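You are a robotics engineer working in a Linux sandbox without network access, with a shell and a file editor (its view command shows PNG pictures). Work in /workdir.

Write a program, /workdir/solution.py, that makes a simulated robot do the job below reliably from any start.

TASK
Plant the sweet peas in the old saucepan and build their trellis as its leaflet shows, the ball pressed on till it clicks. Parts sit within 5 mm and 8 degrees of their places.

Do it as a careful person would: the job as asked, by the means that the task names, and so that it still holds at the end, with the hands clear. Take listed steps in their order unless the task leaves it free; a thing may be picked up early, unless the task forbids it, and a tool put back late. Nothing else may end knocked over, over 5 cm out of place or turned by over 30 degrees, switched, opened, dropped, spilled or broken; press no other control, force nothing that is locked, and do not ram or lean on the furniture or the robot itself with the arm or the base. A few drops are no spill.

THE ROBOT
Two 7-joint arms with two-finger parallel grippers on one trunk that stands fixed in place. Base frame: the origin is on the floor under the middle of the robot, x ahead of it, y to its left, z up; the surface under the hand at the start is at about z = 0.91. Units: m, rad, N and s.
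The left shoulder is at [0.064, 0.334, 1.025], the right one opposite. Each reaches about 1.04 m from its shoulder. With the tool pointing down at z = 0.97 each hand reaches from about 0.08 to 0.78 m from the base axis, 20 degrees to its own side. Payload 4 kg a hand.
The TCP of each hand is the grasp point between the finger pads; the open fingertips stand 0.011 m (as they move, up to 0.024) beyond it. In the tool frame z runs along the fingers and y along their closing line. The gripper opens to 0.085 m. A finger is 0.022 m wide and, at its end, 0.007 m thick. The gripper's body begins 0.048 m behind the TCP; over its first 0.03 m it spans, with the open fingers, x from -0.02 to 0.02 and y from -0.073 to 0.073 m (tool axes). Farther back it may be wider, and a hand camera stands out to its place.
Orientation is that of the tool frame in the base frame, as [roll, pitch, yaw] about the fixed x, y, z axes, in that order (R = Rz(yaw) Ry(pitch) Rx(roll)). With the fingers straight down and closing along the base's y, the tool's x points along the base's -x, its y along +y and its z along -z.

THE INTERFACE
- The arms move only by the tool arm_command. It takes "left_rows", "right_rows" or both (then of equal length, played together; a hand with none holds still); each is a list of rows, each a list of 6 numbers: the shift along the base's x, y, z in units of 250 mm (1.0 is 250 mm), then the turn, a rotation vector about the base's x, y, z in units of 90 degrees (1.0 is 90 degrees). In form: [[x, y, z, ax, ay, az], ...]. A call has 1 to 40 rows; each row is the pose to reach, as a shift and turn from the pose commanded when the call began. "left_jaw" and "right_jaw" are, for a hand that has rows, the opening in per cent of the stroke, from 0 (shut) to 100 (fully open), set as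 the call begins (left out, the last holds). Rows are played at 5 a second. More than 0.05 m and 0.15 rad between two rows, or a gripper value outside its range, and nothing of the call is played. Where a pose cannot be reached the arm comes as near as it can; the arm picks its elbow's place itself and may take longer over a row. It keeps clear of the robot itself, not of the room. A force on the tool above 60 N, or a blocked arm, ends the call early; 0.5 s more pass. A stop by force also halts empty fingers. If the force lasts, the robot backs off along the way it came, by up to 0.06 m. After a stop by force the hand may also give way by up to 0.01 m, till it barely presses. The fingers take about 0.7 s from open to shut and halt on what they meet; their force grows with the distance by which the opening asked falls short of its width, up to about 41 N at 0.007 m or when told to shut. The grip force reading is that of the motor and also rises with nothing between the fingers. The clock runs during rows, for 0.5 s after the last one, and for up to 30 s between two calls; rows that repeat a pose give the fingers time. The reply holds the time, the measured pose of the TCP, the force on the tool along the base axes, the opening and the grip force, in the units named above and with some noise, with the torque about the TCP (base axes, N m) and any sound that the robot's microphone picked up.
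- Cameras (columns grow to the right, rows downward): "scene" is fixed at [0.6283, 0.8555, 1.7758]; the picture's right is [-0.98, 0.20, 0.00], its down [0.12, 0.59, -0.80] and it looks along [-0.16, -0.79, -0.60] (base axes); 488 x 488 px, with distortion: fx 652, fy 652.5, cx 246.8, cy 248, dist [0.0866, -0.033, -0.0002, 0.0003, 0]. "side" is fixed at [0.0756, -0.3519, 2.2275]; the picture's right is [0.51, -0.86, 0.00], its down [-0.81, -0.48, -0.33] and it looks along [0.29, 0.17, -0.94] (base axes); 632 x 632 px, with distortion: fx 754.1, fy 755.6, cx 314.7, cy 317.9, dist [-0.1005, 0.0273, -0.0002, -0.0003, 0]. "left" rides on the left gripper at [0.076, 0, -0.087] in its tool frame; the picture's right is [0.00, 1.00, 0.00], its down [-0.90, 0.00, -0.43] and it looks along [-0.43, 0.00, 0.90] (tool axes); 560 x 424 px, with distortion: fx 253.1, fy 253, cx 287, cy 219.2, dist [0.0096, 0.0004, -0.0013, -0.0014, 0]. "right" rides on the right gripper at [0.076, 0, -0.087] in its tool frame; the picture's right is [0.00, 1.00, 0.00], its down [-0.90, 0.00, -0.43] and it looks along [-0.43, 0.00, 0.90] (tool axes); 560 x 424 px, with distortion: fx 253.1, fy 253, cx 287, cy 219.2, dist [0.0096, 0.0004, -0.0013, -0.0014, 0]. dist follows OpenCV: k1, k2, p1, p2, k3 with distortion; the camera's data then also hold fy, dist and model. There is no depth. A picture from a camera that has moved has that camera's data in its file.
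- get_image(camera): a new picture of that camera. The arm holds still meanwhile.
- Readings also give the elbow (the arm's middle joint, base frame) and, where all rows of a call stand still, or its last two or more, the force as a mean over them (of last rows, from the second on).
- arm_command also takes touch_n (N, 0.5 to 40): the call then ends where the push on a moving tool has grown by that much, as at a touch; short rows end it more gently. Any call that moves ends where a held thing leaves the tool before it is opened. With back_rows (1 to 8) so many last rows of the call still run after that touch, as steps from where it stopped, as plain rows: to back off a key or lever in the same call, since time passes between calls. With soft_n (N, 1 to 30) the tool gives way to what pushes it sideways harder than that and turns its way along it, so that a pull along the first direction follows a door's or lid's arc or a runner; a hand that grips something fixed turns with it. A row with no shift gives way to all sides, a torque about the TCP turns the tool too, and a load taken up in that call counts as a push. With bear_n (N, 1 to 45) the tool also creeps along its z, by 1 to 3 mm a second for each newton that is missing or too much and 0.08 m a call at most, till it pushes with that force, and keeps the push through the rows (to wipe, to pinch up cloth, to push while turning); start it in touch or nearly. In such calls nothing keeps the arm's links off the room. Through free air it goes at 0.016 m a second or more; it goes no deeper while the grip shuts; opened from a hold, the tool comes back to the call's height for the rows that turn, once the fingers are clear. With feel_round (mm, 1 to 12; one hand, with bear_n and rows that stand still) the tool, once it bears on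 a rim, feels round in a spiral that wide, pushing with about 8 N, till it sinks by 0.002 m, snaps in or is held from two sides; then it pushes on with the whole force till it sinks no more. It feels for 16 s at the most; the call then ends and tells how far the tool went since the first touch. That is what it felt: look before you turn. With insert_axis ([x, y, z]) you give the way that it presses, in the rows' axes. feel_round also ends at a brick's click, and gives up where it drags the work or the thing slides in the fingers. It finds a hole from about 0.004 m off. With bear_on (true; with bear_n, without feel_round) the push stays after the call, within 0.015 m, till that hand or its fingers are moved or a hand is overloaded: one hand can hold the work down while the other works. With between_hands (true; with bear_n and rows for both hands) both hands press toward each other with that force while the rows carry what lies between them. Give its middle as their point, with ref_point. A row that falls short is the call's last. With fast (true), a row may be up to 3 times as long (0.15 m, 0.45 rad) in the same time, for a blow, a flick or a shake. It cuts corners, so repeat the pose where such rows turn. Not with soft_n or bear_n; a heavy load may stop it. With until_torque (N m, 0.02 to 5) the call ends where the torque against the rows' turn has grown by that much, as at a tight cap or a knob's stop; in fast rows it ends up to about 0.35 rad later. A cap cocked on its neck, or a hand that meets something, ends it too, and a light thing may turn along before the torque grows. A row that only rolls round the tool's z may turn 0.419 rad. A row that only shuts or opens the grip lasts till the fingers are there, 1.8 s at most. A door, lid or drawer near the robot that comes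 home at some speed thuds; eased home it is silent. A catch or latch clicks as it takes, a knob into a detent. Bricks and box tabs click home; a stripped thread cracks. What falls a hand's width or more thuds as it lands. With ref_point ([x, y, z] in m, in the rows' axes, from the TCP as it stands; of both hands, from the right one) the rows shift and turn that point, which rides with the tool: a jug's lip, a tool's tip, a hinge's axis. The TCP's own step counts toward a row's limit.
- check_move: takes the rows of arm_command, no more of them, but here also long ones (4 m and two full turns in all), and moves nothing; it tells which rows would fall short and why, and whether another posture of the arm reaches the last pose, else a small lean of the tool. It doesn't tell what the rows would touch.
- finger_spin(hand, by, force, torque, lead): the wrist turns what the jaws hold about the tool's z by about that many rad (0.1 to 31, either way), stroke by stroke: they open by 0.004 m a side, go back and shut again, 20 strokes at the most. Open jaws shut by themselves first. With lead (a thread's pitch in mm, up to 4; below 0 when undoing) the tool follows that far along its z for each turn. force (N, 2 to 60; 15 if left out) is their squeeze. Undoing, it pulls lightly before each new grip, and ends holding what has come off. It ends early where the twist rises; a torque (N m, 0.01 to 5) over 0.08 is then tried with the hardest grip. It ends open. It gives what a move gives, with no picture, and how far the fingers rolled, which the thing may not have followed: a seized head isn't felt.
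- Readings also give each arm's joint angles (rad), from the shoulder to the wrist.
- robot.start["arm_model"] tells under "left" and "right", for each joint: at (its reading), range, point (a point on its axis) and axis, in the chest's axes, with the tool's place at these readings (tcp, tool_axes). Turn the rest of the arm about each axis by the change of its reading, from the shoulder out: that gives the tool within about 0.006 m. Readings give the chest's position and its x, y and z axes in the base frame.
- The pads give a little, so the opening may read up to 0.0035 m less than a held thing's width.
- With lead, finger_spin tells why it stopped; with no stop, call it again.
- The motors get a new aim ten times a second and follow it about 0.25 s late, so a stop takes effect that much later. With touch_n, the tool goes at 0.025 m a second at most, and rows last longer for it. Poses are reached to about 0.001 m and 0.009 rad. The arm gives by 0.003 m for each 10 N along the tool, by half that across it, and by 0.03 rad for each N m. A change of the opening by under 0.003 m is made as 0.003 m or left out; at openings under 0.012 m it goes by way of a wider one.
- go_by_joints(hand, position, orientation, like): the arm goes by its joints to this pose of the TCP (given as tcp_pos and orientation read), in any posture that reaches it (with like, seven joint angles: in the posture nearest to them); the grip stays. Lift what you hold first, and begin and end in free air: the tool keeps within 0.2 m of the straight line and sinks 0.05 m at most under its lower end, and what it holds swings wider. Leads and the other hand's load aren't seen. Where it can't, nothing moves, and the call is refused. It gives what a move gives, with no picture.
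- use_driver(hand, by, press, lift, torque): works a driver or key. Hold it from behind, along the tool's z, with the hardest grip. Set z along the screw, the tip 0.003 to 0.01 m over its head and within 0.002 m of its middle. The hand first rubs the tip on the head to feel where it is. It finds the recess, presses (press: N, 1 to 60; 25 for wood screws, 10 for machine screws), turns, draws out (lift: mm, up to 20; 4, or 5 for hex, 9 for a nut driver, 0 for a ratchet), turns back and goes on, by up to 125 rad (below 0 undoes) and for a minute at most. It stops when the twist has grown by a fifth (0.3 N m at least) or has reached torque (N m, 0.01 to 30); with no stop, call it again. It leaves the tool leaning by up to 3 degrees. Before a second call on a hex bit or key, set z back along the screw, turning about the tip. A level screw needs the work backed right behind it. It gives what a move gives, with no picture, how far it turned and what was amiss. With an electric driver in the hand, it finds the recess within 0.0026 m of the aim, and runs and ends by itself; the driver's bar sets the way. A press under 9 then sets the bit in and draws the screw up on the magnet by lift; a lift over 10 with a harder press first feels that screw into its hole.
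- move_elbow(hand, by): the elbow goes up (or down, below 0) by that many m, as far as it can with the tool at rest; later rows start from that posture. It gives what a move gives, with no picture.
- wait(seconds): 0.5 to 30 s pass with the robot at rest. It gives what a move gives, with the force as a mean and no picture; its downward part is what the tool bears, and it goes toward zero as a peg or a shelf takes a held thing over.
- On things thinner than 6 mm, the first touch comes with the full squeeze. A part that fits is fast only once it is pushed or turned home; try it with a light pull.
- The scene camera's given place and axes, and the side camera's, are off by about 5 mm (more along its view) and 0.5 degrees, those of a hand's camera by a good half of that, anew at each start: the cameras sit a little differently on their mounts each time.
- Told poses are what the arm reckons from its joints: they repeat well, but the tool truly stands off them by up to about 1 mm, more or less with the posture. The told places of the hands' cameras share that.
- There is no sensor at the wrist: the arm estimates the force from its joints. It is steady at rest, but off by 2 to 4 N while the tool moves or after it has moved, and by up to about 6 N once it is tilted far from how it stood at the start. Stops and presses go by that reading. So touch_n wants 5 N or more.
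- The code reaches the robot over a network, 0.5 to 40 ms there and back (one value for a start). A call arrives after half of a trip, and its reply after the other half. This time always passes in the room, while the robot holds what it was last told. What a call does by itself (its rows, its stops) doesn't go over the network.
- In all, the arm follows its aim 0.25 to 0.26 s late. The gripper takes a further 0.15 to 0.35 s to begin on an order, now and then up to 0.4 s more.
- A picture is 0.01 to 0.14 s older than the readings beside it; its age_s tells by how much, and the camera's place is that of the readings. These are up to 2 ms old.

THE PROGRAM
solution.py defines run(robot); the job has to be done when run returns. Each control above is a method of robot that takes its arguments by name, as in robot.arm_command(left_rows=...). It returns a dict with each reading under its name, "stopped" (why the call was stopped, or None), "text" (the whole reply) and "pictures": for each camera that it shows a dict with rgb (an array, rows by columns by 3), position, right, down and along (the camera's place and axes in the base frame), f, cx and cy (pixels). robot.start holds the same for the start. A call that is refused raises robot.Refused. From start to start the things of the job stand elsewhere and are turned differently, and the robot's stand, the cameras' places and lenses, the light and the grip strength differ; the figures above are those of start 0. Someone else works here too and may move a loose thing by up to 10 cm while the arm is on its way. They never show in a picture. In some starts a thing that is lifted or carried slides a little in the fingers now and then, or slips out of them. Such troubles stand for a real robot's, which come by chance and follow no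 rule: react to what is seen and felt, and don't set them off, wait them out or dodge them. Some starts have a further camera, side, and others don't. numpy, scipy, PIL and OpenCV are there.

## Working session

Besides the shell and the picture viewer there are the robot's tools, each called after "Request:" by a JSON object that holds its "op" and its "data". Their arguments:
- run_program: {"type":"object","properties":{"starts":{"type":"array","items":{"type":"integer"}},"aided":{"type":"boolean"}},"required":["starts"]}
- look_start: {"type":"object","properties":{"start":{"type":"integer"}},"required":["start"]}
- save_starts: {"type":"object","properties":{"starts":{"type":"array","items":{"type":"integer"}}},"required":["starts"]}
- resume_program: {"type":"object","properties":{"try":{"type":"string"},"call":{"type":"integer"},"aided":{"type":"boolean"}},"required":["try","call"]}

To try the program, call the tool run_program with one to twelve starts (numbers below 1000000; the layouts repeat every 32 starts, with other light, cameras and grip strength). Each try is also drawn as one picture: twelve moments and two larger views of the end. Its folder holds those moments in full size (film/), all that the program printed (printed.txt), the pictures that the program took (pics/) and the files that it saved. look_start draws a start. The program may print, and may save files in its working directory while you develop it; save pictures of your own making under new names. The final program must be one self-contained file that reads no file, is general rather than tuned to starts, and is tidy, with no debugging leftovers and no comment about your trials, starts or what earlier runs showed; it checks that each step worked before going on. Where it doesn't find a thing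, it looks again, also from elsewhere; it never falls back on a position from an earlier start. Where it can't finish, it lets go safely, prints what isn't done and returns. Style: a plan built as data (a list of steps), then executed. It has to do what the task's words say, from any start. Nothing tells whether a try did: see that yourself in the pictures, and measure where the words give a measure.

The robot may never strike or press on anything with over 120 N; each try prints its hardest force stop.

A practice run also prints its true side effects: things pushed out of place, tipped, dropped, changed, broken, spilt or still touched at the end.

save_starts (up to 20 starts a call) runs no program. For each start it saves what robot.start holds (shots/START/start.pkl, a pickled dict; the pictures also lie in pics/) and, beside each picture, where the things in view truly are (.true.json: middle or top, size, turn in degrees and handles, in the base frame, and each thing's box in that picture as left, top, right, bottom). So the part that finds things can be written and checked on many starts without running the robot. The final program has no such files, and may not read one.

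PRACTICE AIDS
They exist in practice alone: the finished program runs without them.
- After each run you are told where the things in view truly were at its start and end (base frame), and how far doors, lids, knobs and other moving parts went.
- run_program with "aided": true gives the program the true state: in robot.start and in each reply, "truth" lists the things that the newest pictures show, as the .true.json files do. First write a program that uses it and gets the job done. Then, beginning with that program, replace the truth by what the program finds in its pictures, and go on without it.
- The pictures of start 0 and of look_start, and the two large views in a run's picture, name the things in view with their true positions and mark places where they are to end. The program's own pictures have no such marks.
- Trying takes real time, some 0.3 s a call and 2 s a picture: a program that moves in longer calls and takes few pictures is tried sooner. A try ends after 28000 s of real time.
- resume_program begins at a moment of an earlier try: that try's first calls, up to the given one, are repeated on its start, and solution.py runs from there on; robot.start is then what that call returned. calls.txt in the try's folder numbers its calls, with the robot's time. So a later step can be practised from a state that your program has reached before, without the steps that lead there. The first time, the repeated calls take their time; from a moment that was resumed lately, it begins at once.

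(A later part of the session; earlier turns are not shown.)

```bash
cd /workdir; cat src/z_dev.py; ls tmp; cat tmp/dry.sh
```

```text
# ================================================================ DEV ONLY
import pickle, base64, traceback, time
np.set_printoptions(precision=4, suppress=True, linewidth=170)
DEV = {"n": 0, "truth": {}, "G": None, "k": 0}
RESUME = None
_print = print
def print(*a, **k):
    with open("log.txt", "a") as f: _print(*a, **k, file=f)
    if not str(a[0]).startswith((" ", "==", "choose", "wall", "depth", "check", "CRASH")): _print(*a, **k)
def mm(v): return "[" + " ".join(f"{1000*a:.1f}" for a in v[:3]) + ("|" + " ".join(f"{np.degrees(a):.1f}" for a in v[3:]) if len(v) > 3 else "") + "]"
class Spy:
    def __init__(s, r): s.r = r; s.start = r.start; s.Refused = r.Refused; s.last = r.start
    def __getattr__(s, name):
        def f(**k):
            try: out = getattr(s.r, name)(**k)
            except s.r.Refused as e:
                print("  REFUSED", DEV["n"], name, e, {a: np.round(b, 3).tolist() for a, b in k.items() if a in ("position", "orientation", "like")}, DEV["G"].mover.posture(k.get("hand", "left"))); raise
            DEV["n"] += 1
            with open("moves.pkl", "ab") as fh: pickle.dump((DEV["n"], name, k, {a: b for a, b in out.items() if a not in ("pictures", "text", "arm_model")}), fh)
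            if name == "get_image":
                if out.get("truth"):
                    tr = out["truth"]; DEV["truth"] = tr["things"] if isinstance(tr, dict) else tr
                return out
            h = k.get("hand") or ("left" if "left_rows" in k else "right")
            extra = " ".join(f"{a.split('_')[-1 if a.endswith('jaw') else 0]}={b:.0f}" for a, b in k.items() if a.endswith("jaw") or a in ("touch_n", "bear_n", "feel_round", "soft_n"))
            note = ""
            if name == "go_by_joints":
                e = np.abs(np.array(out[h + "_joint angles"]) - k["like"]).max(); note = f"qerr {e:.2f}" if e > 0.06 else ""
            low = out["text"].lower()
            snd = [l for l in out["text"].splitlines() if any(w in l.lower() for w in ("sound", "click", "thud", "felt", "heard"))]
            if extra or out["stopped"] or note or snd or np.abs(out[h + "_wrist_force"]).max() > 8:
                print(f"  #{DEV['n']} t{out['t']:.0f} {h[0]} {name[:3]} {extra} p{np.array(out[h+'_tcp_pos'])} F{np.round(out[h+'_wrist_force'],1)} w{out[h+'_width']:.4f} g{out[h+'_grip_force']:.0f}", (out["stopped"] or "").split(";")[0].replace("the force on the tool changed by as much as was asked", "TOUCH"), note, *snd)
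            return out
        return f
def draw(view, items, sc=3):
    im = (255 * (np.clip(view.image, 0, 255) / 255) ** 0.6).astype(np.uint8)[:, :, ::-1].copy(); im[view.free < 0.5] //= 2
    im = cv2.resize(im, None, fx=sc, fy=sc, interpolation=cv2.INTER_CUBIC); allp = []
    for shape, frame in items:
        pts, nr, col = outline(shape, frame, view, view.frame)
        if not len(pts): continue
        uv = view.project(place(frame, pts))[0]; f, c = edges(view, uv, nr, col, 2.5 * shape.rough // 0.5 * 0.5); allp.append(uv)
        for p, ff, cc in zip(uv, f, c):
            cv2.circle(im, tuple(np.round(((p + 0.5) * sc - 0.5) * 16).astype(int)), 10, (0, 255, 0) if cc > 0.5 and abs(ff) < 1.2 * shape.rough else (0, 0, 255), -1, cv2.LINE_AA, 4)
    if allp:
        a = np.vstack(allp); lo = np.maximum((a.min(0) - 30) * sc, 0).astype(int); hi = ((a.max(0) + 30) * sc).astype(int); im = im[lo[1]:hi[1], lo[0]:hi[0]]
    if view.frame[2, 1] > 0: im = cv2.rotate(im, cv2.ROTATE_180)
    return im
SHAPES = {k: v for k, v in list(globals().items()) if isinstance(v, Shape)}
def shape_name(s): return next((k for k, v in SHAPES.items() if v is s), "?")
_fit = fit
def fit(guesses, views, *a, **k):
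    before = [(shape_name(g.shape), g.frame, g.doubt, g.pivot) for g in guesses]
    out = _fit(guesses, views, *a, **k)
    who = traceback.extract_stack()[-2].name
    if (who == "find_at" or not who.startswith("find")) and not (who == "confirm" and len(views) > 3):
        tag = f"{DEV['n']:03d}_{who}_{DEV['k']}"; DEV["k"] += 1
        if len(views) < 5: print(f"  fit {tag}:", "; ".join(f"{n} {mm(difference(f, g.frame))} " + ",".join(f"{m:.0f}/{c}" for m, c in zip(g.match, g.count)) for (n, f, _, _), g in zip(before, guesses)))
        pickle.dump({"before": before, "after": [g.frame for g in guesses], "views": [(v.number, v.hand, v.frame, np.packbits(v.free > 0.5)) for v in views],
                     "things": [(t.name, shape_name(t.shape), t.frame) for t in DEV["G"].room.things]}, open(f"fit_{tag}.pkl", "wb"))
    return out
_view = Mover.view
def view(s, hand):
    v = _view(s, hand); DEV["pic"] = DEV.get("pic", 0) + 1; v.number = DEV["pic"]; return v
Mover.view = view
KEY = {"saucepan": "saucepan", "rack": "rack", "cane": "beaded", "label": "label", "blue": "blue", "white": "white", "dome": "dome", "ball": "ball", "seedling": "seedling"}
def versus(t):
    c = [x for x in DEV["truth"] if KEY[t.name.split()[0]] in x["name"]]
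    if not c or t.frame is None: return f"{t.name}: -"
    pts = place(t.frame, t.shape.cloud); mid = (pts.min(0) + pts.max(0)) / 2
    x = min(c, key=lambda x: np.linalg.norm(np.array(x["centre"]) - mid))
    return f"{t.name}: err{mm(np.r_[mid[:2] - x['centre'][:2], pts[:, 2].min() - x['foot_top_z'][0]])} true z{x['foot_top_z']} tilt {x['tilt']} yaw {x['yaw']} (mine {heading(t.frame[:3, 0]) - 90:.1f})"
def state(G):
    return {"things": [(t.frame, t.placed, shape_name(t.looks)) for t in G.room.things], "slots": [next((k for k, x in enumerate(RACK_SLOTS) if x is t.slot), None) for t in G.room.things], "held": G.held and (G.room.things.index(G.held.part), G.held.hand, G.held.in_tool, G.held.width, next((k for k, x in enumerate(RACK_SLOTS) if x is G.held.slot), None)), "mounts": G.mover.mounts, "room": (G.room.floor, G.room.wall, G.room.back), "n": DEV["n"]}
def wrap(cls, name, after):
    old = getattr(cls, name)
    def new(s, *a, **k):
        out = old(s, *a, **k); after(s, a, out); return out
    setattr(cls, name, new)
def saved(G, label):
    pickle.dump(state(G), open(f"state_{DEV['n']}.pkl", "wb")); print(f"== {label} done at call {DEV['n']} t {G.mover.readings['t']:.0f} cpu {time.process_time():.0f}")
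def after_survey(s, a, out):
    print("wall", s.room.wall, "back", s.room.back, "mounts", {h: mm(difference(np.eye(4), m)) for h, m in s.mover.mounts.items()})
    if DEV["truth"]:
        for t in s.room.things: print("  ", versus(t))
    saved(DEV["G"], "survey")
wrap(Eyes, "survey", after_survey)
def after_choose(s, a, out):
    tz = out[3].tool[:3, :3]; print(f"choose {out[0].name} {out[2]} aside {out[1]} leeway {s.room.leeway} w {out[3].width} tilt {angle(tz[:, 2], -Z):.0f} az {heading(tz[:, 2]):.0f} above {int(tz[2, 0] > 0)} at {out[0].frame[:3, 3]}")
wrap(Gardener, "choose", after_choose)
def after_put(s, a, out):
    if DEV["truth"]: print("  ", out, versus(a[1]))
    saved(s, a[1].name)
def after_measure(s, a, out):
    h = s.held; t = Thing(h.part.name, h.part.shape, 0, [], frame=s.mover.tool(h.hand) @ h.in_tool)
    if DEV["truth"]: print(f"  grip #{DEV['n']} moved {1000 * np.linalg.norm(out, axis=1).max():.1f} mytilt {angle(t.frame[:3, 2], Z):.0f}", versus(t))
wrap(Gardener, "measure", after_measure)
wrap(Gardener, "check", after_put)
def dump(tag):
    G = DEV["G"]; st = state(G); st["readings"] = {k: v for k, v in G.mover.readings.items() if k not in ("pictures", "truth")}
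    st["start"] = {k: v for k, v in G.mover.robot.start.items() if k not in ("pictures", "truth")}; st["loads"] = G.mover.loads; st["path"] = DEV.get("path"); st["leeway"] = G.room.leeway; st["extra"] = {k: v for k, v in vars(G).items() if isinstance(v, (float, np.ndarray))}
    pickle.dump(st, open(f"dump_{tag}.pkl", "wb"))
def after_path(s, a, out):
    DEV["path"] = a
    if out is None: print("  no path", a[0], DEV["n"]); dump(f"path{DEV['n']}")
wrap(Mover, "path", after_path)
_init = Gardener.__init__
def init(s, robot):
    _init(s, robot); DEV["G"] = s
    if RESUME:
        st = pickle.loads(base64.b64decode(RESUME)); DEV["n"] = st["n"]; s.mover.mounts = st["mounts"]; s.room.floor, s.room.wall, s.room.back = st["room"]
        for t, (f, p, l) in zip(s.room.things, st["things"]): t.frame, t.placed, t.looks = f, p, SHAPES[l]
        for t, k in zip(s.room.things, st["slots"]): t.slot = None if k is None else RACK_SLOTS[k]
        if st["held"]: s.held = Held(s.room.things[st["held"][0]], *st["held"][1:4], None if st["held"][4] is None else RACK_SLOTS[st["held"][4]], False); s.mover.take_load(s.held.hand, load_spheres(s.held.part.shape, s.held.in_tool))
        s.steps = s.steps[sum(t.placed for t in s.room.things):]; s.eyes.survey = lambda: None
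        if "left_tcp_pos" not in robot.start or "arm_model" not in robot.start: print("resume keys", list(robot.start))
Gardener.__init__ = init
_run = run
def run(robot):
    try: _run(Spy(robot))
    except Exception as e: print("CRASH", repr(e), [f"{f.name}:{f.lineno}" for f in traceback.extract_tb(e.__traceback__)]); dump("crash")
a.png
arm0.py
b.png
build.sh
cam.py
col.py
crop.py
dev.py
diag.py
dry.sh
e1.py
e2.py
e3.py
ed.py
f1.txt
f2.txt
fake.py
kin.py
ld.py
lib0.py
lib1.py
mont.py
qual.py
scene_0.png
scene_1.png
show.py
side_0.png
side_1.png
sol.py
t1.py
t10.py
t11.py
t12.py
t2.py
t3.py
t4.py
t5.py
t6.py
t7.py
t8.py
t9.py
topview.py
truth.py
#!/bin/bash
cd /workdir/tmp; export OMP_NUM_THREADS=1 OPENBLAS_NUM_THREADS=1
python -u fake.py 0 1 2 3 4 5 6 7 > f1.txt 2>&1 &
python -u fake.py 8 9 10 11 12 13 14 15 > f2.txt 2>&1 &
wait
```

```bash
cd /workdir; ls runs | tail -15; for s in 9; do echo "=== $s"; awk '/seedling 3|seedling/ {n=NR} {a[NR]=$0} END {for(i=n;i<=NR;i++) print a[i]}' runs/022_start$s/log.txt | cut -c1-210 | head -90; done
```

```text
020_start1
020_start11
020_start3
020_start4
021_start3
022_start0
022_start10
022_start12
022_start3
022_start4
022_start5
022_start6
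022_start7
022_start8
022_start9
=== 9
== seedling 3 done at call 139 t 211 cpu 29
choose label right aside False leeway 0 w 0.016 tilt 50 az -10 above 0 at [ 0.5884 -0.4217  0.9151]
  #140 t213 r arm jaw=35 p[ 0.5093 -0.0878  1.0574] F[-0.9 -2.1 -1.7] w0.0304 g0  
  fit 144_confirm_26: ? [-0.2 1.1 0.1|0.1 0.0 0.1] 501/606
  #146 t224 r arm touch=8 p[ 0.5715 -0.4199  1.0122] F[-5.  -3.2  0.8] w0.0304 g0  
  #147 t226 r arm jaw=0 p[ 0.5715 -0.42    1.0122] F[-5.3 -3.2  0.7] w0.0164 g41  
  fit 151_measure_27: LABEL [0.2 -0.0 -0.2|0.0 0.1 0.1] 120/147
  grip #151 moved 0.0 mytilt 0 label: err[-1.2 -0.5 0.0] true z[0.965, 1.06] tilt 1 yaw -82.0 (mine -82.0)
  #152 t236 r go_  p[ 0.5618 -0.4136  1.1734] F[-3.7 -2.3 -2.4] w0.0164 g41  qerr 0.07
  fit 153_measure_28: LABEL [0.5 0.0 -0.2|0.1 -0.1 0.1] 53/147
  grip #153 moved 0.0 mytilt 11 label: err[-0.6 -0.3 0.7] true z[1.078, 1.174] tilt 10 yaw -75.0 (mine -74.5)
  fit 155_measure_29: LABEL [-0.0 -0.2 0.1|-0.4 -0.0 0.1] 9/24
  grip #155 moved 0.0 mytilt 21 label: err[-1.3 -0.5 1.4] true z[1.19, 1.283] tilt 21 yaw -81.0 (mine -77.6)
  REFUSED 155 go_by_joints it found no way there; nothing moved {'position': [0.637, -0.211, 1.286], 'orientation': [2.633, 1.345, 2.57], 'like': [-0.167, 0.04, -0.638, 1.861, -1.383, -0.528, -1.985]} [-0.248 -
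  #157 t241 r go_  p[ 0.6365 -0.2108  1.2854] F[-3.8 -4.3 -1.6] w0.0164 g43  qerr 0.17
  #159 t245 l arm jaw=100 p[0.3821 0.1015 1.158 ] F[-1.8 -3.  -0.7] w0.0851 g0  
  fit 163_measure_30: LABEL [0.3 -0.2 -0.5|-0.2 -0.1 -0.2] 94/133,82/145; SMALL_MARKS [0.1 -0.0 -0.0|0.0 -0.0 -0.8] 21/36,39/68
  grip #163 moved 0.7 mytilt 0 label: err[0.0 0.6 -0.4] true z[1.046, 1.141] tilt 0 yaw -92.0 (mine -93.1)
  fit 166_measure_31: LABEL [0.1 0.0 -0.1|0.0 -0.0 -0.3] 91/96,76/109; SMALL_MARKS [-0.2 -0.4 0.1|-0.0 0.0 -0.1] 17/36,0/1
  grip #166 moved 1.5 mytilt 0 label: err[-0.5 0.3 1.1] true z[0.995, 1.09] tilt 0 yaw -92.0 (mine -93.9)
  #168 t259 r arm touch=6 p[ 0.4658 -0.1218  1.0744] F[-4.8 -2.9 -0.8] w0.0164 g42  
  #169 t261 r arm touch=6 p[ 0.4656 -0.1227  1.0469] F[-2.  -3.1  2. ] w0.0164 g42 stopped in row 8 (right hand): TOUCH 
  #170 t262 r arm touch=6 p[ 0.4661 -0.1227  1.047 ] F[-3.  -1.5 -0.7] w0.0164 g42 stopped in row 1 (right hand): TOUCH 
  fit 172_measure_32: LABEL [0.0 0.1 -0.0|0.1 -0.0 -0.4] 27/29,12/23; SMALL_MARKS [0.0 -0.1 0.0|0.0 -0.0 -0.0] 4/36,0/0
  fit 176_confirm_33: SMALL_MARKS [0.2 0.1 -0.0|0.0 0.0 0.2] 13/33,0/0,29/53
Step 'stand the label in its slot': the saucepan was not where it had been.
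  fit 177_measure_34: LABEL [-0.1 0.0 -0.0|0.0 0.1 0.0] 89/125
  grip #177 moved 0.0 mytilt 1 label: err[-0.7 0.8 0.5] true z[1.0, 1.095] tilt 1 yaw -95.0 (mine -94.6)
  #178 t271 r go_  p[ 0.4663 -0.1061  1.1496] F[-4.3 -2.8 -2.2] w0.0164 g42  qerr 0.10
  fit 179_measure_35: LABEL [0.4 -0.1 -0.2|-0.0 -0.3 -0.0] 66/147
  grip #179 moved 0.0 mytilt 5 label: err[-1.0 0.1 1.5] true z[1.054, 1.15] tilt 5 yaw -88.0 (mine -87.2)
  #181 t273 l arm jaw=100 p[0.5009 0.0025 1.2054] F[-0.6 -1.5 -0.5] w0.0851 g0  
  fit 185_measure_36: LABEL [0.1 -0.1 -0.2|0.0 -0.0 -0.3] 88/135,78/147; SMALL_MARKS [-0.5 0.1 0.0|0.0 0.0 -0.9] 7/37,25/66
  grip #185 moved 1.7 mytilt 1 label: err[-0.6 0.4 0.4] true z[1.043, 1.139] tilt 0 yaw -91.0 (mine -90.6)
  fit 188_measure_37: LABEL [0.1 -0.0 0.3|0.0 -0.0 0.0] 97/99,75/109; SMALL_MARKS [-0.3 -0.5 -0.0|0.0 -0.0 0.2] 11/38,0/2
  grip #188 moved 2.5 mytilt 0 label: err[-0.5 0.5 2.2] true z[0.995, 1.09] tilt 0 yaw -91.0 (mine -90.3)
  #190 t284 r arm touch=6 p[ 0.4694 -0.1251  1.0817] F[-4.3 -3.1  2.2] w0.0164 g42 stopped in row 6 (right hand): TOUCH 
  #191 t285 r arm touch=6 p[ 0.4691 -0.1248  1.0815] F[-4.1 -3.   2.7] w0.0164 g42 stopped in row 4 (right hand): TOUCH 
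  fit 193_measure_38: LABEL [-0.1 0.2 -0.4|-0.0 0.0 0.0] 87/89,65/92; SMALL_MARKS [0.4 -0.1 0.0|0.0 0.0 0.3] 6/38,0/0
  fit 197_confirm_39: SMALL_MARKS [-0.6 -0.1 -0.0|0.0 0.0 0.1] 14/35,0/0,46/54
Step 'stand the label in its slot': the saucepan was not where it had been.
  fit 198_measure_40: LABEL [-0.1 -0.1 0.0|0.0 0.3 0.0] 92/135
  grip #198 moved 0.0 mytilt 1 label: err[0.1 0.8 1.8] true z[1.005, 1.1] tilt 0 yaw -93.0 (mine -90.7)
  fit 200_measure_41: LABEL [0.2 -0.1 -0.1|0.0 -0.1 -0.2] 75/148
  grip #200 moved 0.0 mytilt 4 label: err[0.1 0.1 3.5] true z[1.047, 1.143] tilt 4 yaw -93.0 (mine -91.3)
  #202 t295 l arm jaw=100 p[0.5031 0.0041 1.2055] F[-2.  -3.1  0.5] w0.0851 g0  
  #204 t301 l go_  p[0.4824 0.0206 1.037 ] F[-2.2 -4.8  0.5] w0.0851 g0  qerr 0.08
  fit 206_measure_42: LABEL [-0.0 -0.3 -0.3|-0.0 0.3 -1.0] 80/134,83/150; SMALL_MARKS [0.4 0.2 0.2|0.0 -0.0 -0.2] 20/35,35/69
  grip #206 moved 2.8 mytilt 0 label: err[0.4 -0.6 -0.7] true z[1.043, 1.138] tilt 0 yaw -95.0 (mine -95.7)
  fit 209_measure_43: LABEL [0.1 0.0 -0.1|0.0 0.0 -0.1] 95/100,77/109; SMALL_MARKS [-0.1 -0.4 0.1|0.0 0.0 -0.1] 12/35,2/5
  grip #209 moved 1.2 mytilt 0 label: err[0.1 0.3 0.8] true z[0.995, 1.09] tilt 0 yaw -93.0 (mine -93.8)
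  #211 t306 r arm touch=6 p[ 0.4652 -0.124   1.0743] F[-5.5 -2.5  0.5] w0.0164 g42  
  #212 t309 r arm touch=6 p[ 0.4652 -0.1242  1.0465] F[-4.4 -3.2 -0.2] w0.0164 g42 stopped in row 8 (right hand): TOUCH 
  #213 t311 r arm touch=6 p[ 0.4654 -0.1242  1.0466] F[-3.9 -1.5  0.4] w0.0164 g42 stopped in row 1 (right hand): TOUCH 
  fit 215_measure_44: LABEL [0.2 0.3 0.0|0.3 -0.2 -0.5] 30/31,11/20; SMALL_MARKS [0.1 0.1 -0.0|-0.0 0.0 -0.0] 3/34,0/0
  #222 t325 l go_  p[ 0.4356 -0.0667  1.2742] F[-2.1 -1.8 -0.7] w0.0851 g0  qerr 0.06
Step 'stand the label in its slot': the saucepan was not where it had been.
  fit 231_measure_45: LABEL [-0.7 0.1 0.4|0.1 0.5 0.2] 106/148
  grip #231 moved 0.0 mytilt 1 label: err[0.5 0.1 1.5] true z[1.0, 1.095] tilt 0 yaw -93.0 (mine -94.4)
  fit 233_measure_46: LABEL [-0.1 0.1 0.0|0.2 0.4 -0.0] 115/148
  grip #233 moved 0.0 mytilt 17 label: err[0.0 0.1 2.1] true z[1.109, 1.205] tilt 16 yaw -118.0 (mine -115.7)
  #236 t350 l arm jaw=100 p[0.3302 0.3    1.4802] F[-2.5 -1.7 -0.4] w0.0851 g0  
  #238 t356 l go_  p[0.5756 0.1074 1.2108] F[-2.  -2.7 -0.9] w0.0851 g0  qerr 0.09
  fit 240_measure_47: LABEL [-0.0 -0.2 0.0|-0.3 -0.1 0.1] 1/3,122/147; SMALL_MARKS [-0.1 0.1 -0.0|0.0 -0.0 -0.1] 10/25,4/64
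  grip #240 moved 2.6 mytilt 1 label: err[-0.3 1.9 1.7] true z[1.043, 1.138] tilt 1 yaw -155.0 (mine -152.1)
  fit 243_measure_48: LABEL [-0.1 0.2 -0.0|0.2 0.1 0.0] 0/0,71/108; SMALL_MARKS [-0.1 -0.3 0.0|0.0 -0.0 -0.0] 4/13,0/0
  #246 t364 r go_  p[ 0.3301 -0.2001  1.1208] F[ 1.3 -2.8  0.8] w0.0161 g42  qerr 0.07
  fit 248_confirm_49: SMALL_MARKS [0.0 0.0 -0.0|0.0 -0.0 -0.0] 21/26,29/43,71/81
Step 'stand the label in its slot': the saucepan was not where it had been.
  fit 250_measure_50: LABEL [0.0 0.0 -0.1|0.1 0.2 -0.0] 141/148
  grip #250 moved 0.0 mytilt 37 label: err[-0.9 0.6 3.3] true z[1.031, 1.11] tilt 36 yaw -130.0 (mine -126.0)
  #251 t372 r go_  p[ 0.4665 -0.1237  1.1401] F[-3.7 -4.5 -0.7] w0.0161 g42  qerr 0.09
  #252 t373 l arm jaw=100 p[0.5073 0.0504 1.2653] F[-1.1 -1.4 -0.2] w0.0851 g0  
  #253 t377 l go_  p[0.4831 0.0197 1.0373] F[-3.3 -4.1  1.9] w0.0851 g0  qerr 0.08
  fit 255_measure_51: LABEL [0.4 -0.2 -0.8|-0.1 -0.0 -1.1] 82/133,75/146; SMALL_MARKS [0.2 0.1 0.1|0.0 -0.0 -0.1] 20/35,31/68
  grip #255 moved 3.4 mytilt 1 label: err[-0.1 -0.4 -0.3] true z[1.044, 1.139] tilt 1 yaw -96.0 (mine -96.6)
  fit 258_measure_52: LABEL [0.1 -0.1 -0.1|0.1 -0.1 -0.4] 96/98,70/108; SMALL_MARKS [-0.3 -0.4 0.0|0.0 0.0 -0.0] 10/34,1/2
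  grip #258 moved 1.4 mytilt 1 label: err[-0.1 0.1 0.8] true z[0.995, 1.09] tilt 1 yaw -93.0 (mine -93.9)
  #260 t383 r arm touch=6 p[ 0.4657 -0.1246  1.0737] F[-4.3 -3.9  1.6] w0.0161 g42  
  #261 t385 r arm touch=6 p[ 0.4661 -0.1244  1.0466] F[-4.1 -2.7  6.4] w0.0161 g42  
  fit 263_measure_53: LABEL [0.0 0.3 0.0|0.3 -0.1 -0.5] 29/31,11/23; SMALL_MARKS [0.3 -0.3 0.0|0.0 0.0 -0.1] 4/34,0/0
  #271 t404 l go_  p[ 0.4682 -0.1749  1.3016] F[-1.5 -2.9 -0.4] w0.0851 g0  qerr 0.07
Step 'stand the label in its slot': the saucepan was not where it had been.
  #274 t410 l go_  p[0.3301 0.1999 1.4794] F[-1.9 -3.9 -1.5] w0.0851 g0  qerr 0.11
  fit 275_measure_54: LABEL [-0.6 0.2 -0.0|0.0 0.8 0.0] 78/119
  grip #275 moved 0.0 mytilt 1 label: err[-0.7 -0.2 3.0] true z[0.996, 1.092] tilt 1 yaw -92.0 (mine -94.3)
  fit 277_measure_55: LABEL [-0.2 0.2 0.1|-0.0 0.5 -0.0] 83/133
  grip #277 moved 0.0 mytilt 1 label: err[-0.3 -0.3 3.3] true z[1.004, 1.1] tilt 1 yaw -91.0 (mine -93.3)
  #278 t413 r go_  p[ 0.4661 -0.1253  1.1392] F[-3.3 -2.5 -2.2] w0.0161 g42  qerr 0.09
  #279 t414 l arm jaw=100 p[0.3303 0.1998 1.4795] F[-1.8 -4.  -1.6] w0.0851 g0  
```

```bash
cd /workdir; cat tmp/show.py; python tmp/show.py runs/022_start9 163_measure_30 166_measure_31 172_measure_32
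```

```text
"""show.py RUN TAGGLOB... : overlays of saved fits"""
import glob,pickle,sys
from dev import *
import sol
from types import SimpleNamespace as NS
def pic_file(run,n,h):
    l=[f for f in sorted(glob.glob(f'{run}/pics/*.png')) if '/000_' not in f]
    if '005_' in run: n=[1,2,6,8,10,12,14,17,20,22,25,28,32].index(n)+1
    assert h in l[n-1],(n,h,l[n-1])
    return [l[n-1]]
def load_fit(f,run=None):
    d=pickle.load(open(f,'rb')); run=run or f.rsplit('/',1)[0]; V=[]
    if not glob.glob(run+'/pics'): run=run.rsplit('/',1)[0]
    for n,h,frame,free in d['views']:
        v=View(cam.load(pic_file(run,n,h)[0]),h,np.eye(4),np.array([[0,0,-5,0.01,0]])); v.frame=frame; v.free=np.unpackbits(free).reshape(v.free.shape).astype(np.float32); v.number=n; V.append(v)
    d['views']=V; d['shapes']=[getattr(sol,b[0]) for b in d['before']]
    d['known']=[NS(name=n,shape=getattr(sol,s),frame=fr) for n,s,fr in d['things'] if fr is not None and not any(np.allclose(fr,b[1]) for b in d['before'])]
    for v in V: v.heed(d['known'])
    return d
def fitpic(v,items,size=620):
    im=draw(v,items,3,True); k=size/max(im.shape[:2]); im=cv2.resize(im,None,fx=k,fy=k,interpolation=cv2.INTER_AREA if k<1 else cv2.INTER_CUBIC)
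    if v.frame[2,1]<0: im=cv2.rotate(im,cv2.ROTATE_180)
    cv2.putText(im,f'{v.number}{v.hand[0]}',(5,18),0,0.6,(0,255,255),2); return im
if __name__=='__main__':
    run=glob.glob(f'/workdir/runs/{sys.argv[1]}*')[0]; ims=[]
    for t in sys.argv[2:]:
        for f in sorted(glob.glob(f'{run}/**/fit_{t}*.pkl',recursive=True)):
            d=load_fit(f); ims+=[fitpic(v,list(zip(d['shapes'],d['after'])),460) for v in d['views']]
    mont.mont(ims,4 if len(ims)>3 else len(ims))Traceback (most recent call last):
  File "/workdir/tmp/show.py", line 25, in <module>
    run=glob.glob(f'/workdir/runs/{sys.argv[1]}*')[0]; ims=[]
        ~~~~~~~~~~~~~~~~~~~~~~~~~~~~~~~~~~~~~~~~~~^^^
IndexError: list index out of range
```

```bash
cd /workdir; python tmp/show.py 022_start9 163 166 172 && echo ok
```

```text
ok
```

View /workdir/tmp/a.png

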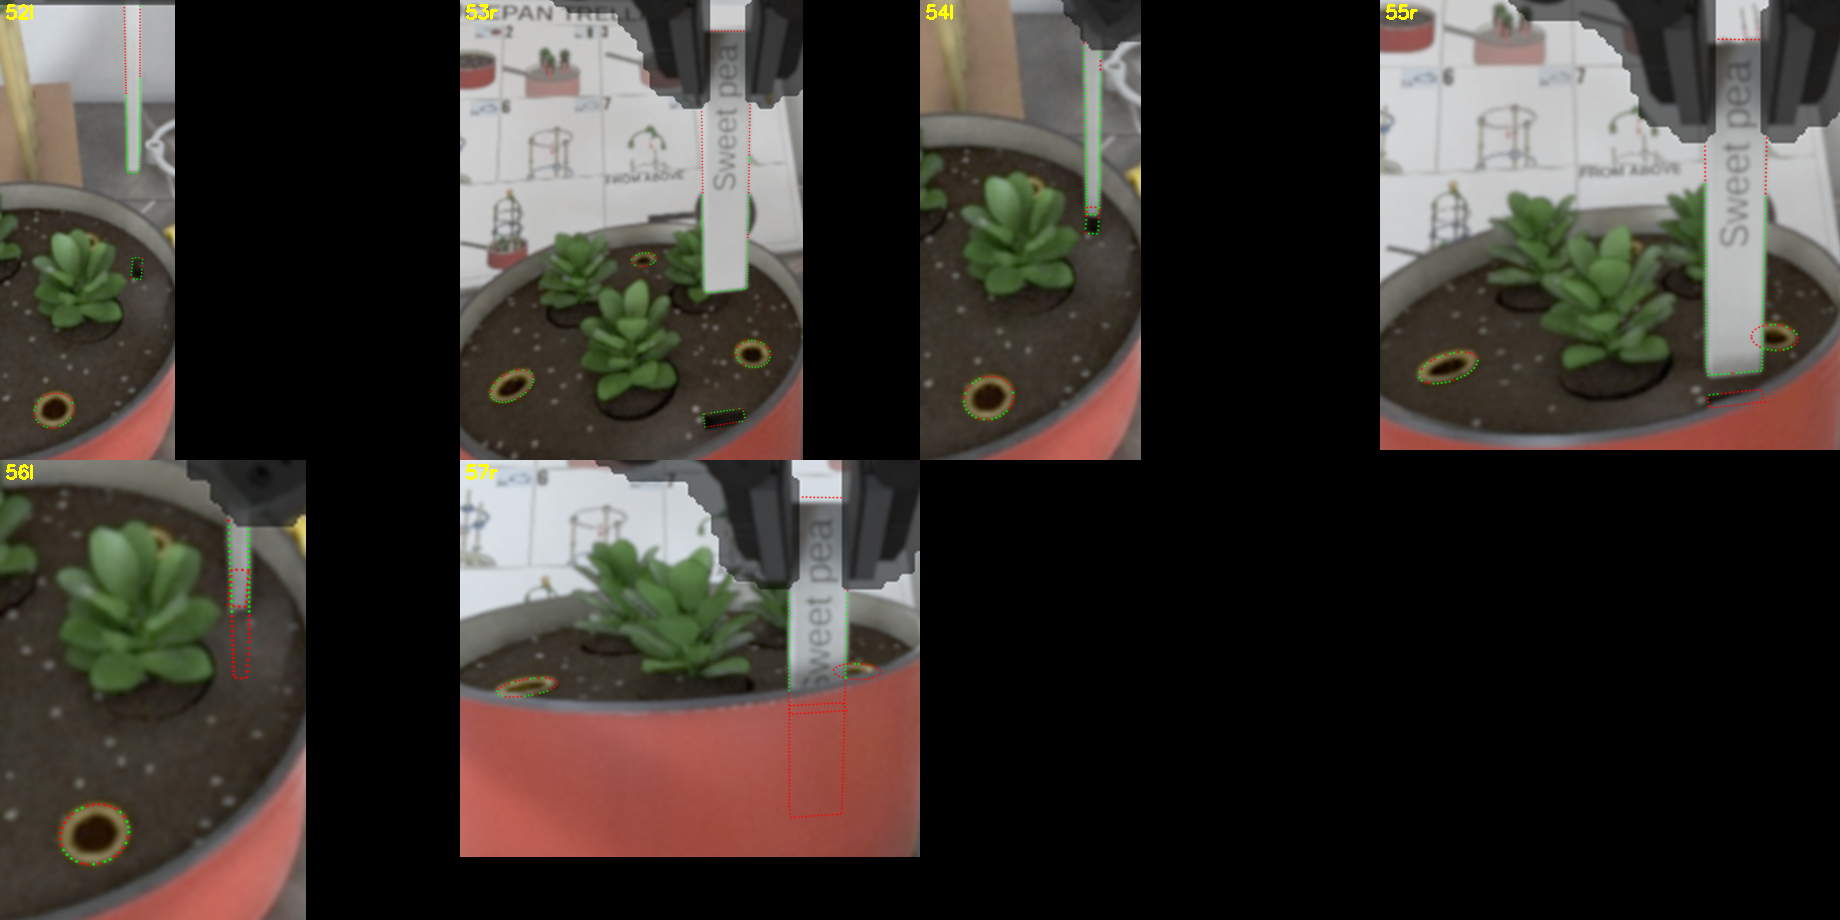

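```bash
cd /workdir; echo "=== 3"; awk '/white hoop done/ {n=NR} {a[NR]=$0} END {for(i=n;i<=NR;i++) print a[i]}' runs/022_start3/log.txt | cut -c1-200 | head -24; echo; grep -h "choose dome" runs/02*/log.txt | cut -c1-120; echo "=== 5";  grep -n -A14 "choose cane" runs/022_start5/log.txt | grep -E "grip #|Step|choose|jaw=0" | cut -c1-180 | head -30
```

```text
=== 3
== white hoop done at call 322 t 443 cpu 70
choose dome right aside False leeway 0 w 0.007 tilt 45 az 180 above 1 at [0.4309 0.0598 0.91  ]
  #323 t445 r arm jaw=25 p[ 0.4408 -0.2284  1.2188] F[-0.5 -0.3 -2. ] w0.0208 g0  
  #326 t453 r go_  p[ 0.6193 -0.186   1.3311] F[-0.3 -1.8  0.8] w0.0208 g0  qerr 0.10
  #327 t457 r go_  p[0.5126 0.0172 1.1191] F[0.8 0.  0.6] w0.0208 g0  qerr 0.10
  fit 329_confirm_78: DOME [0.4 0.4 -0.0|0.1 -0.0 -0.0] 297/369
  #331 t462 r arm touch=8 p[0.4139 0.0162 0.9706] F[-1.8 -2.1  1.7] w0.0208 g0  
  #332 t464 r arm jaw=0 p[0.4139 0.0161 0.9705] F[-1.5 -1.7  0.9] w0.0067 g29  
  fit 334_measure_79: DOME [0.0 -0.0 0.0|-0.0 -0.0 0.0] 268/325
  grip #334 moved 0.0 mytilt 0 dome: err[-4.3 -7.9 0.5] true z[0.96, 1.037] tilt 0 yaw -80.0 (mine -80.4)
  #335 t468 r go_  p[0.4622 0.0571 1.1724] F[-1.3 -0.8 -0.3] w0.0070 g29  qerr 0.09
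  fit 336_measure_80: DOME [-0.5 -0.4 0.4|-1.0 0.8 -0.2] 60/211
  grip #336 moved 0.0 mytilt 16 dome: err[17.5 29.5 95.5] true z[1.011, 1.199] tilt 66 yaw -54.0 (mine -80.4)
  #337 t472 r go_  p[ 0.477  -0.232   1.3125] F[0.2 0.7 1.3] w0.0070 g28  qerr 0.11
  #338 t472 l arm jaw=100 p[ 0.3753 -0.0139  1.4027] F[-1.2  3.1 -0.9] w0.0851 g0  
  fit 341_measure_81: DOME [0.1 -0.3 0.2|0.3 -0.1 -0.6] 294/322,68/104; CANE [0.2 0.5 -0.0|-0.3 -0.2 -0.0] 50/92,0/0; CANE [0.2 -0.2 -0.2|0.0 0.2 0.0] 85/141,19/23; CANE [-0.0 -0.1 -0.0|-0.3 0.0 -0.0]
  grip #341 moved 127.9 mytilt 80 dome: err[-25.0 -5.2 46.9] true z[1.15, 1.332] tilt 80 yaw -50.0 (mine -120.2)
Step 'set the dome on the canes': the dome has slid in the fingers.
Step 'set the dome on the canes': the dome cannot be put there as it is held.
Step 'set the dome on the canes': the dome cannot be put there as it is held.
Step 'set the dome on the canes': the dome cannot be put there as it is held.
Step 'set the dome on the canes': the dome cannot be put there as it is held.
Step 'set the dome on the canes': the dome cannot be put there as it is held.
Step 'set the dome on the canes': the dome cannot be put there as it is held.

choose dome right aside False leeway 0 w 0.007 tilt 45 az 180 above 1 at [0.4553 0.1141 0.91  ]
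choose dome right aside False leeway 0 w 0.007 tilt 30 az 180 above 0 at [ 0.2777 -0.0089  0.91  ]
choose dome right aside False leeway 0 w 0.007 tilt 45 az 180 above 1 at [0.4308 0.0598 0.91  ]
choose dome right aside False leeway 0 w 0.007 tilt 45 az 180 above 1 at [0.3663 0.1369 0.91  ]
choose dome right aside False leeway 0 w 0.007 tilt 45 az 180 above 1 at [0.378  0.0221 0.91  ]
choose dome right aside False leeway 0 w 0.007 tilt 45 az 180 above 1 at [0.4309 0.0598 0.91  ]
choose dome right aside False leeway 0 w 0.007 tilt 45 az 180 above 1 at [0.3663 0.1369 0.91  ]
choose dome right aside False leeway 0 w 0.007 tilt 45 az 180 above 1 at [0.3218 0.0988 0.91  ]
choose dome right aside False leeway 0 w 0.007 tilt 45 az 180 above 0 at [0.4123 0.1577 0.91  ]
choose dome right aside False leeway 0 w 0.007 tilt 45 az 180 above 1 at [0.3502 0.1096 0.9099]
choose dome right aside False leeway 0 w 0.007 tilt 45 az 180 above 0 at [0.3825 0.0884 0.91  ]
=== 5
142:choose cane 3 right aside False leeway 0 w 0.008 tilt 60 az 0 above 0 at [ 0.5561 -0.2683  0.9152]
146-  #208 t289 r arm jaw=0 p[ 0.5467 -0.2617  1.1046] F[-0.2  0.8  2.8] w0.0080 g30  
148-  grip #210 moved 0.0 mytilt 0 cane 3: err[0.3 1.2 -0.7] true z[0.981, 1.271] tilt 1 yaw -96.0 (mine -96.9)
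150-  grip #212 moved 0.0 mytilt 8 cane 3: err[1.0 0.6 2.2] true z[1.059, 1.351] tilt 8 yaw -85.0 (mine -85.6)
153-  grip #217 moved 1.5 mytilt 0 cane 3: err[-0.2 0.3 0.1] true z[1.046, 1.336] tilt 0 yaw -75.0 (mine -75.3)
155-  grip #220 moved 0.4 mytilt 0 cane 3: err[-0.5 0.2 0.7] true z[0.994, 1.284] tilt 0 yaw -75.0 (mine -75.4)
168:choose cane 2 right aside False leeway 0 w 0.008 tilt 60 az 0 above 0 at [ 0.5497 -0.3177  0.9152]
172-  #241 t331 r arm jaw=0 p[ 0.5386 -0.3201  1.1053] F[-1.6  2.5  2.4] w0.0076 g30  
174-  grip #243 moved 0.0 mytilt 0 cane 2: err[0.0 0.3 0.4] true z[0.979, 1.269] tilt 0 yaw -97.0 (mine -97.2)
176-  grip #245 moved 26.8 mytilt 6 cane 2: err[-3.8 -2.3 1.9] true z[1.067, 1.358] tilt 4 yaw -71.0 (mine -71.0)
177-Step 'stand cane 2 in its ferrule': the cane 2 has slid in the fingers.
179-  grip #247 moved 0.0 mytilt 6 cane 2: err[-3.6 -2.8 3.1] true z[1.077, 1.368] tilt 4 yaw -71.0 (mine -71.0)
181-  grip #249 moved 0.0 mytilt 0 cane 2: err[-0.5 -3.6 0.7] true z[1.062, 1.352] tilt 9 yaw -30.0 (mine -30.3)
203:choose cane 1 right aside False leeway 0 w 0.008 tilt 60 az 0 above 0 at [ 0.543  -0.3673  0.9152]
207-  #283 t384 r arm jaw=0 p[ 0.5317 -0.3627  1.1064] F[-2.6  1.6  2.3] w0.0076 g30  
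209-  grip #285 moved 0.0 mytilt 0 cane 1: err[-0.7 0.3 2.0] true z[0.978, 1.268] tilt 0 yaw -96.0 (mine -96.8)
212-  grip #291 moved 1.6 mytilt 0 cane 1: err[0.1 0.8 0.8] true z[1.043, 1.333] tilt 0 yaw -75.0 (mine -74.9)
214-  grip #294 moved 1.1 mytilt 0 cane 1: err[-0.9 -0.2 1.2] true z[0.995, 1.285] tilt 0 yaw -75.0 (mine -74.9)
```

```bash
cd /workdir; echo "=== 5";  awk '/dome done/ {n=NR} {a[NR]=$0} END {for(i=n;i<=NR;i++) print a[i]}' runs/022_start5/log.txt | cut -c1-200 | head -30; echo "=== 8";  awk '/dome done/ {n=NR} {a[NR]=$0} END {for(i=n;i<=NR;i++) print a[i]}' runs/022_start8/log.txt | cut -c1-200 | head -24; echo "=== 0";  awk '/seedling . done/ {n=NR} {a[NR]=$0} END {for(i=n;i<=NR;i++) print a[i]}' runs/022_start0/log.txt | cut -c1-200 | head -32
```

```text
=== 5
== dome done at call 407 t 562 cpu 84
choose ball right aside False leeway 0 w 0.03 tilt 60 az 0 above 1 at [ 0.4814 -0.2851  0.925 ]
  #408 t564 r arm jaw=52 p[ 0.4109 -0.1544  1.2916] F[-1.6  0.6 -1.3] w0.0440 g0  
  fit 413_confirm_94: BALL [-0.1 -0.3 0.0|-0.8 0.0 -0.2] 43/77
  #415 t579 r arm touch=8 p[ 0.45   -0.29    0.9399] F[-1.   1.5  1.3] w0.0440 g0  
  #416 t580 r arm jaw=0 p[ 0.4501 -0.2902  0.9398] F[-0.8  1.6  1.5] w0.0308 g29  
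  fit 418_measure_95: BALL [0.6 -0.0 -0.3|0.1 0.0 -0.2] 45/70
  grip #418 moved 0.0 mytilt 88 ball: err[10.5 2.2 2.6] true z[0.959, 0.99] tilt 90 yaw 112.0 (mine 88.1)
  fit 420_measure_96: BALL [0.2 -0.3 -0.4|0.1 0.1 -0.5] 45/70
  grip #420 moved 0.0 mytilt 71 ball: err[8.2 -6.5 7.9] true z[1.023, 1.071] tilt 102 yaw -105.0 (mine -13.0)
  #422 t591 r go_  p[ 0.4487 -0.1028  1.3417] F[-2.9  0.3 -0.9] w0.0308 g30  qerr 0.06
  #423 t592 l arm jaw=100 p[0.4552 0.0521 1.2825] F[ 0.9 -1.4  3.9] w0.0853 g0  
  #424 t596 l go_  p[0.4042 0.0434 1.3414] F[2.2 0.2 1.5] w0.0853 g0  qerr 0.07
  fit 426_measure_97: BALL [0.2 -0.6 -0.1|-0.6 0.0 0.1] 0/11,44/69; DOME [0.0 -0.7 0.0|-0.2 -0.0 0.1] 327/343,71/128
  grip #426 moved 22.5 mytilt 1 ball: err[-0.9 -7.4 14.5] true z[1.316, 1.361] tilt 169 yaw -106.0 (mine -17.2)
Step 'press on the ball': the ball has slid in the fingers.
  #427 t597 l go_  p[0.4045 0.1038 1.3412] F[ 2.5 -0.6  3.4] w0.0853 g0  qerr 0.06
  fit 428_measure_98: BALL [0.0 -0.0 0.1|-0.0 -0.0 -0.0] 46/70
  grip #428 moved 0.0 mytilt 1 ball: err[-1.0 -7.4 14.6] true z[1.316, 1.361] tilt 169 yaw -106.0 (mine -17.2)
  #429 t601 r go_  p[ 0.5843 -0.0985  1.281 ] F[-3.2  2.2  0.2] w0.0308 g30  qerr 0.08
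  fit 430_measure_99: BALL [-0.1 -0.2 0.3|-0.0 -0.9 0.1] 44/76
  grip #430 moved 0.0 mytilt 13 ball: err[-5.9 -8.2 12.3] true z[1.258, 1.304] tilt 169 yaw -138.0 (mine -49.5)
  REFUSED 430 go_by_joints it found no way there; nothing moved {'position': [0.604, -0.063, 1.396], 'orientation': [-2.464, -1.443, -0.39], 'like': [-1.469, -0.012, -2.018, 1.624, 1.391, 0.259, -1.50
  #431 t603 r go_  p[ 0.6167 -0.0681  1.36  ] F[-2.   0.6 -0.9] w0.0308 g30  qerr 0.11
  #432 t606 r go_  p[ 0.6036 -0.0631  1.3953] F[-0.9  0.7  2.6] w0.0308 g30  qerr 0.12
  #433 t610 r go_  p[ 0.4441 -0.0894  1.3207] F[-0.5  0.9  1.6] w0.0308 g30  qerr 0.11
  #434 t610 l arm jaw=100 p[0.4045 0.1038 1.3412] F[ 1.2 -0.8  2.1] w0.0853 g0  
  fit 437_measure_100: BALL [-0.2 -0.7 -0.4|-0.2 0.2 0.1] 6/28,38/69; DOME [-0.3 0.3 0.2|0.1 -0.1 -0.1] 293/304,40/150
  grip #437 moved 1.2 mytilt 1 ball: err[-6.1 -1.7 14.1] true z[1.295, 1.34] tilt 170 yaw 179.0 (mine -92.0)
  fit 440_measure_101: BALL [0.2 -0.2 0.2|0.4 -0.4 -0.2] 1/23,46/72; DOME [-0.9 0.4 -0.0|0.1 -0.1 0.0] 258/276,49/154
=== 8
== dome done at call 356 t 478 cpu 79
choose ball left aside False leeway 0 w 0.03 tilt 88 az 0 above 0 at [ 0.3359 -0.1049  0.925 ]
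  #357 t484 l arm jaw=52 p[0.4689 0.0451 1.2824] F[-0.4 -0.1 -3.1] w0.0443 g0  
  fit 360_confirm_89: BALL [0.0 0.0 0.0|0.0 0.0 0.0] 0/90
The ball is not where it was; looking for it.
  #363 t494 l go_  p[ 0.2653 -0.0241  1.2054] F[-1.6 -1.4 -1.8] w0.0443 g0  qerr 0.18
  fit 364_confirm_90: BALL [0.1 -0.0 0.0|0.6 -3.2 -0.2] 108/114,0/0,38/40
choose ball right aside False leeway 0 w 0.03 tilt 60 az 0 above 1 at [ 0.3009 -0.0294  0.925 ]
  #365 t496 r arm jaw=52 p[ 0.4635 -0.1581  1.292 ] F[-1.2 -0.9  0.4] w0.0440 g0  
  #366 t499 r go_  p[ 0.3385 -0.1323  1.2234] F[ 0.3  0.  -0.8] w0.0440 g0  qerr 0.11
  fit 369_confirm_91: BALL [0.7 -1.0 -0.0|1.4 1.7 0.7] 46/77
  #371 t506 r arm touch=8 p[ 0.3148 -0.0593  0.9394] F[ 0.8 -0.8 -0.7] w0.0440 g0  
  #372 t508 r arm jaw=0 p[ 0.3152 -0.0598  0.9389] F[ 0.3 -0.8  0.7] w0.0292 g28  
  fit 374_measure_92: BALL [0.3 -0.5 0.4|-0.2 0.1 -0.0] 37/64
  grip #374 moved 25.8 mytilt 39 ball: err[-0.5 3.5 -9.3] true z[0.957, 0.994] tilt 89 yaw -154.0 (mine -153.5)
Step 'press on the ball': the ball has slid in the fingers.
Step 'press on the ball': the ball cannot be put there as it is held.
Step 'press on the ball': the ball cannot be put there as it is held.
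Step 'press on the ball': the ball cannot be put there as it is held.
Step 'press on the ball': the ball cannot be put there as it is held.
Step 'press on the ball': the ball cannot be put there as it is held.
Step 'press on the ball': the ball cannot be put there as it is held.
Step 'press on the ball': the ball cannot be put there as it is held.
Step 'press on the ball': the ball cannot be put there as it is held.
=== 0
== seedling 1 done at call 132 t 194 cpu 30
choose label right aside False leeway 0.004 w 0.016 tilt 50 az -25 above 0 at [ 0.4869 -0.4404  0.9151]
  #133 t198 r arm jaw=35 p[ 0.4612 -0.1002  1.0552] F[-0.7 -0.7 -0.7] w0.0301 g0  
  fit 140_confirm_27: ? [-0.1 0.4 0.0|0.0 0.0 -0.3] 429/535
  #142 t212 r arm touch=8 p[ 0.4704 -0.4362  1.012 ] F[-1.7  0.6 -0.5] w0.0301 g0  
  #143 t213 r arm jaw=0 p[ 0.4701 -0.4361  1.0118] F[-1.2 -0.3 -1.3] w0.0163 g41  
  fit 145_measure_28: LABEL [0.9 -0.1 -0.6|-0.0 0.1 -0.1] 92/149
  grip #145 moved 0.0 mytilt 0 label: err[-0.8 -0.8 0.4] true z[0.965, 1.06] tilt 1 yaw -77.0 (mine -77.8)
  fit 147_measure_29: LABEL [0.7 -0.1 -0.4|-0.0 -0.2 -0.0] 72/149
  grip #147 moved 0.0 mytilt 7 label: err[-1.2 -0.3 -0.3] true z[1.091, 1.187] tilt 7 yaw -72.0 (mine -72.3)
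  fit 149_measure_30: LABEL [0.0 0.0 0.0|-0.0 -0.0 -0.0] 4/35
  grip #149 moved 0.0 mytilt 30 label: err[-1.7 0.1 1.1] true z[1.251, 1.34] tilt 30 yaw -76.0 (mine -69.6)
  REFUSED 149 go_by_joints it found no way there; nothing moved {'position': [0.537, -0.241, 1.336], 'orientation': [1.996, 1.364, 1.848], 'like': [-0.376, -0.3, -0.721, 2.002, -1.538, -0.433, -2.053]
  #152 t232 r go_  p[ 0.4253 -0.1342  1.142 ] F[-1.2 -0.3 -1.7] w0.0163 g41  qerr 0.08
  #153 t233 l arm jaw=100 p[0.5334 0.0253 1.0376] F[-0.6 -1.6 -1.4] w0.0851 g0  
  fit 156_measure_31: LABEL [0.6 -0.0 -0.3|0.0 0.2 0.3] 34/104,115/150; SMALL_MARKS [0.3 -0.3 -0.3|0.0 0.0 -0.2] 53/62,87/91
  grip #156 moved 2.5 mytilt 1 label: err[-0.4 -0.5 -0.0] true z[1.046, 1.141] tilt 1 yaw -84.0 (mine -84.2)
  fit 159_measure_32: LABEL [0.4 -0.0 -0.0|0.0 -0.1 0.2] 26/48,91/114; SMALL_MARKS [-0.5 -0.2 -0.0|0.0 -0.0 0.1] 52/60,2/10
  grip #159 moved 0.6 mytilt 0 label: err[0.1 -0.2 -0.8] true z[0.995, 1.09] tilt 0 yaw -86.0 (mine -84.7)
  #161 t241 r arm touch=6 p[ 0.4229 -0.1346  1.0746] F[-1.5  0.5 -1.7] w0.0163 g40  
  #162 t243 r arm touch=6 p[ 0.4228 -0.1343  1.0458] F[-0.8 -1.   2.5] w0.0163 g41  
  fit 164_measure_33: LABEL [0.1 -0.1 0.1|-0.0 0.1 0.0] 24/51,7/37; SMALL_MARKS [-0.5 0.0 -0.2|-0.0 -0.0 -0.0] 51/63,0/0
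  grip #164 moved 99.4 mytilt 80 label: err[34.2 -13.4 49.3] true z[0.95, 1.045] tilt 1 yaw -86.0 (mine -42.0)
The label has slipped out of the fingers.
  #168 t252 r arm jaw=27 p[ 0.4608 -0.1501  1.1035] F[-0.4 -1.   0.2] w0.0227 g0  
  #169 t253 r arm touch=8 p[ 0.4608 -0.1501  1.1035] F[-0.5 -1.   0.1] w0.0227 g0  
  fit 171_find_at_34: LABEL [-0.4 0.3 -0.0|-0.3 -0.4 -0.0] 2/32,2/21
  fit 171_find_at_35: LABEL [0.2 0.5 0.2|0.3 0.8 0.4] 1/67,6/43
  fit 174_find_at_36: LABEL [-0.2 0.6 0.1|-0.2 -0.5 0.1] 2/32,2/21,5/42
  fit 174_find_at_37: LABEL [0.3 0.6 -0.1|0.4 -0.2 0.1] 1/67,4/42,4/82
  fit 181_find_at_38: LABEL [-0.5 -0.4 -1.3|-0.1 -0.3 0.0] 1/31,2/21,4/40,5/37
  fit 181_find_at_39: LABEL [2.0 0.9 -1.1|0.5 -1.3 -0.3] 0/67,7/41,5/82,9/86
```

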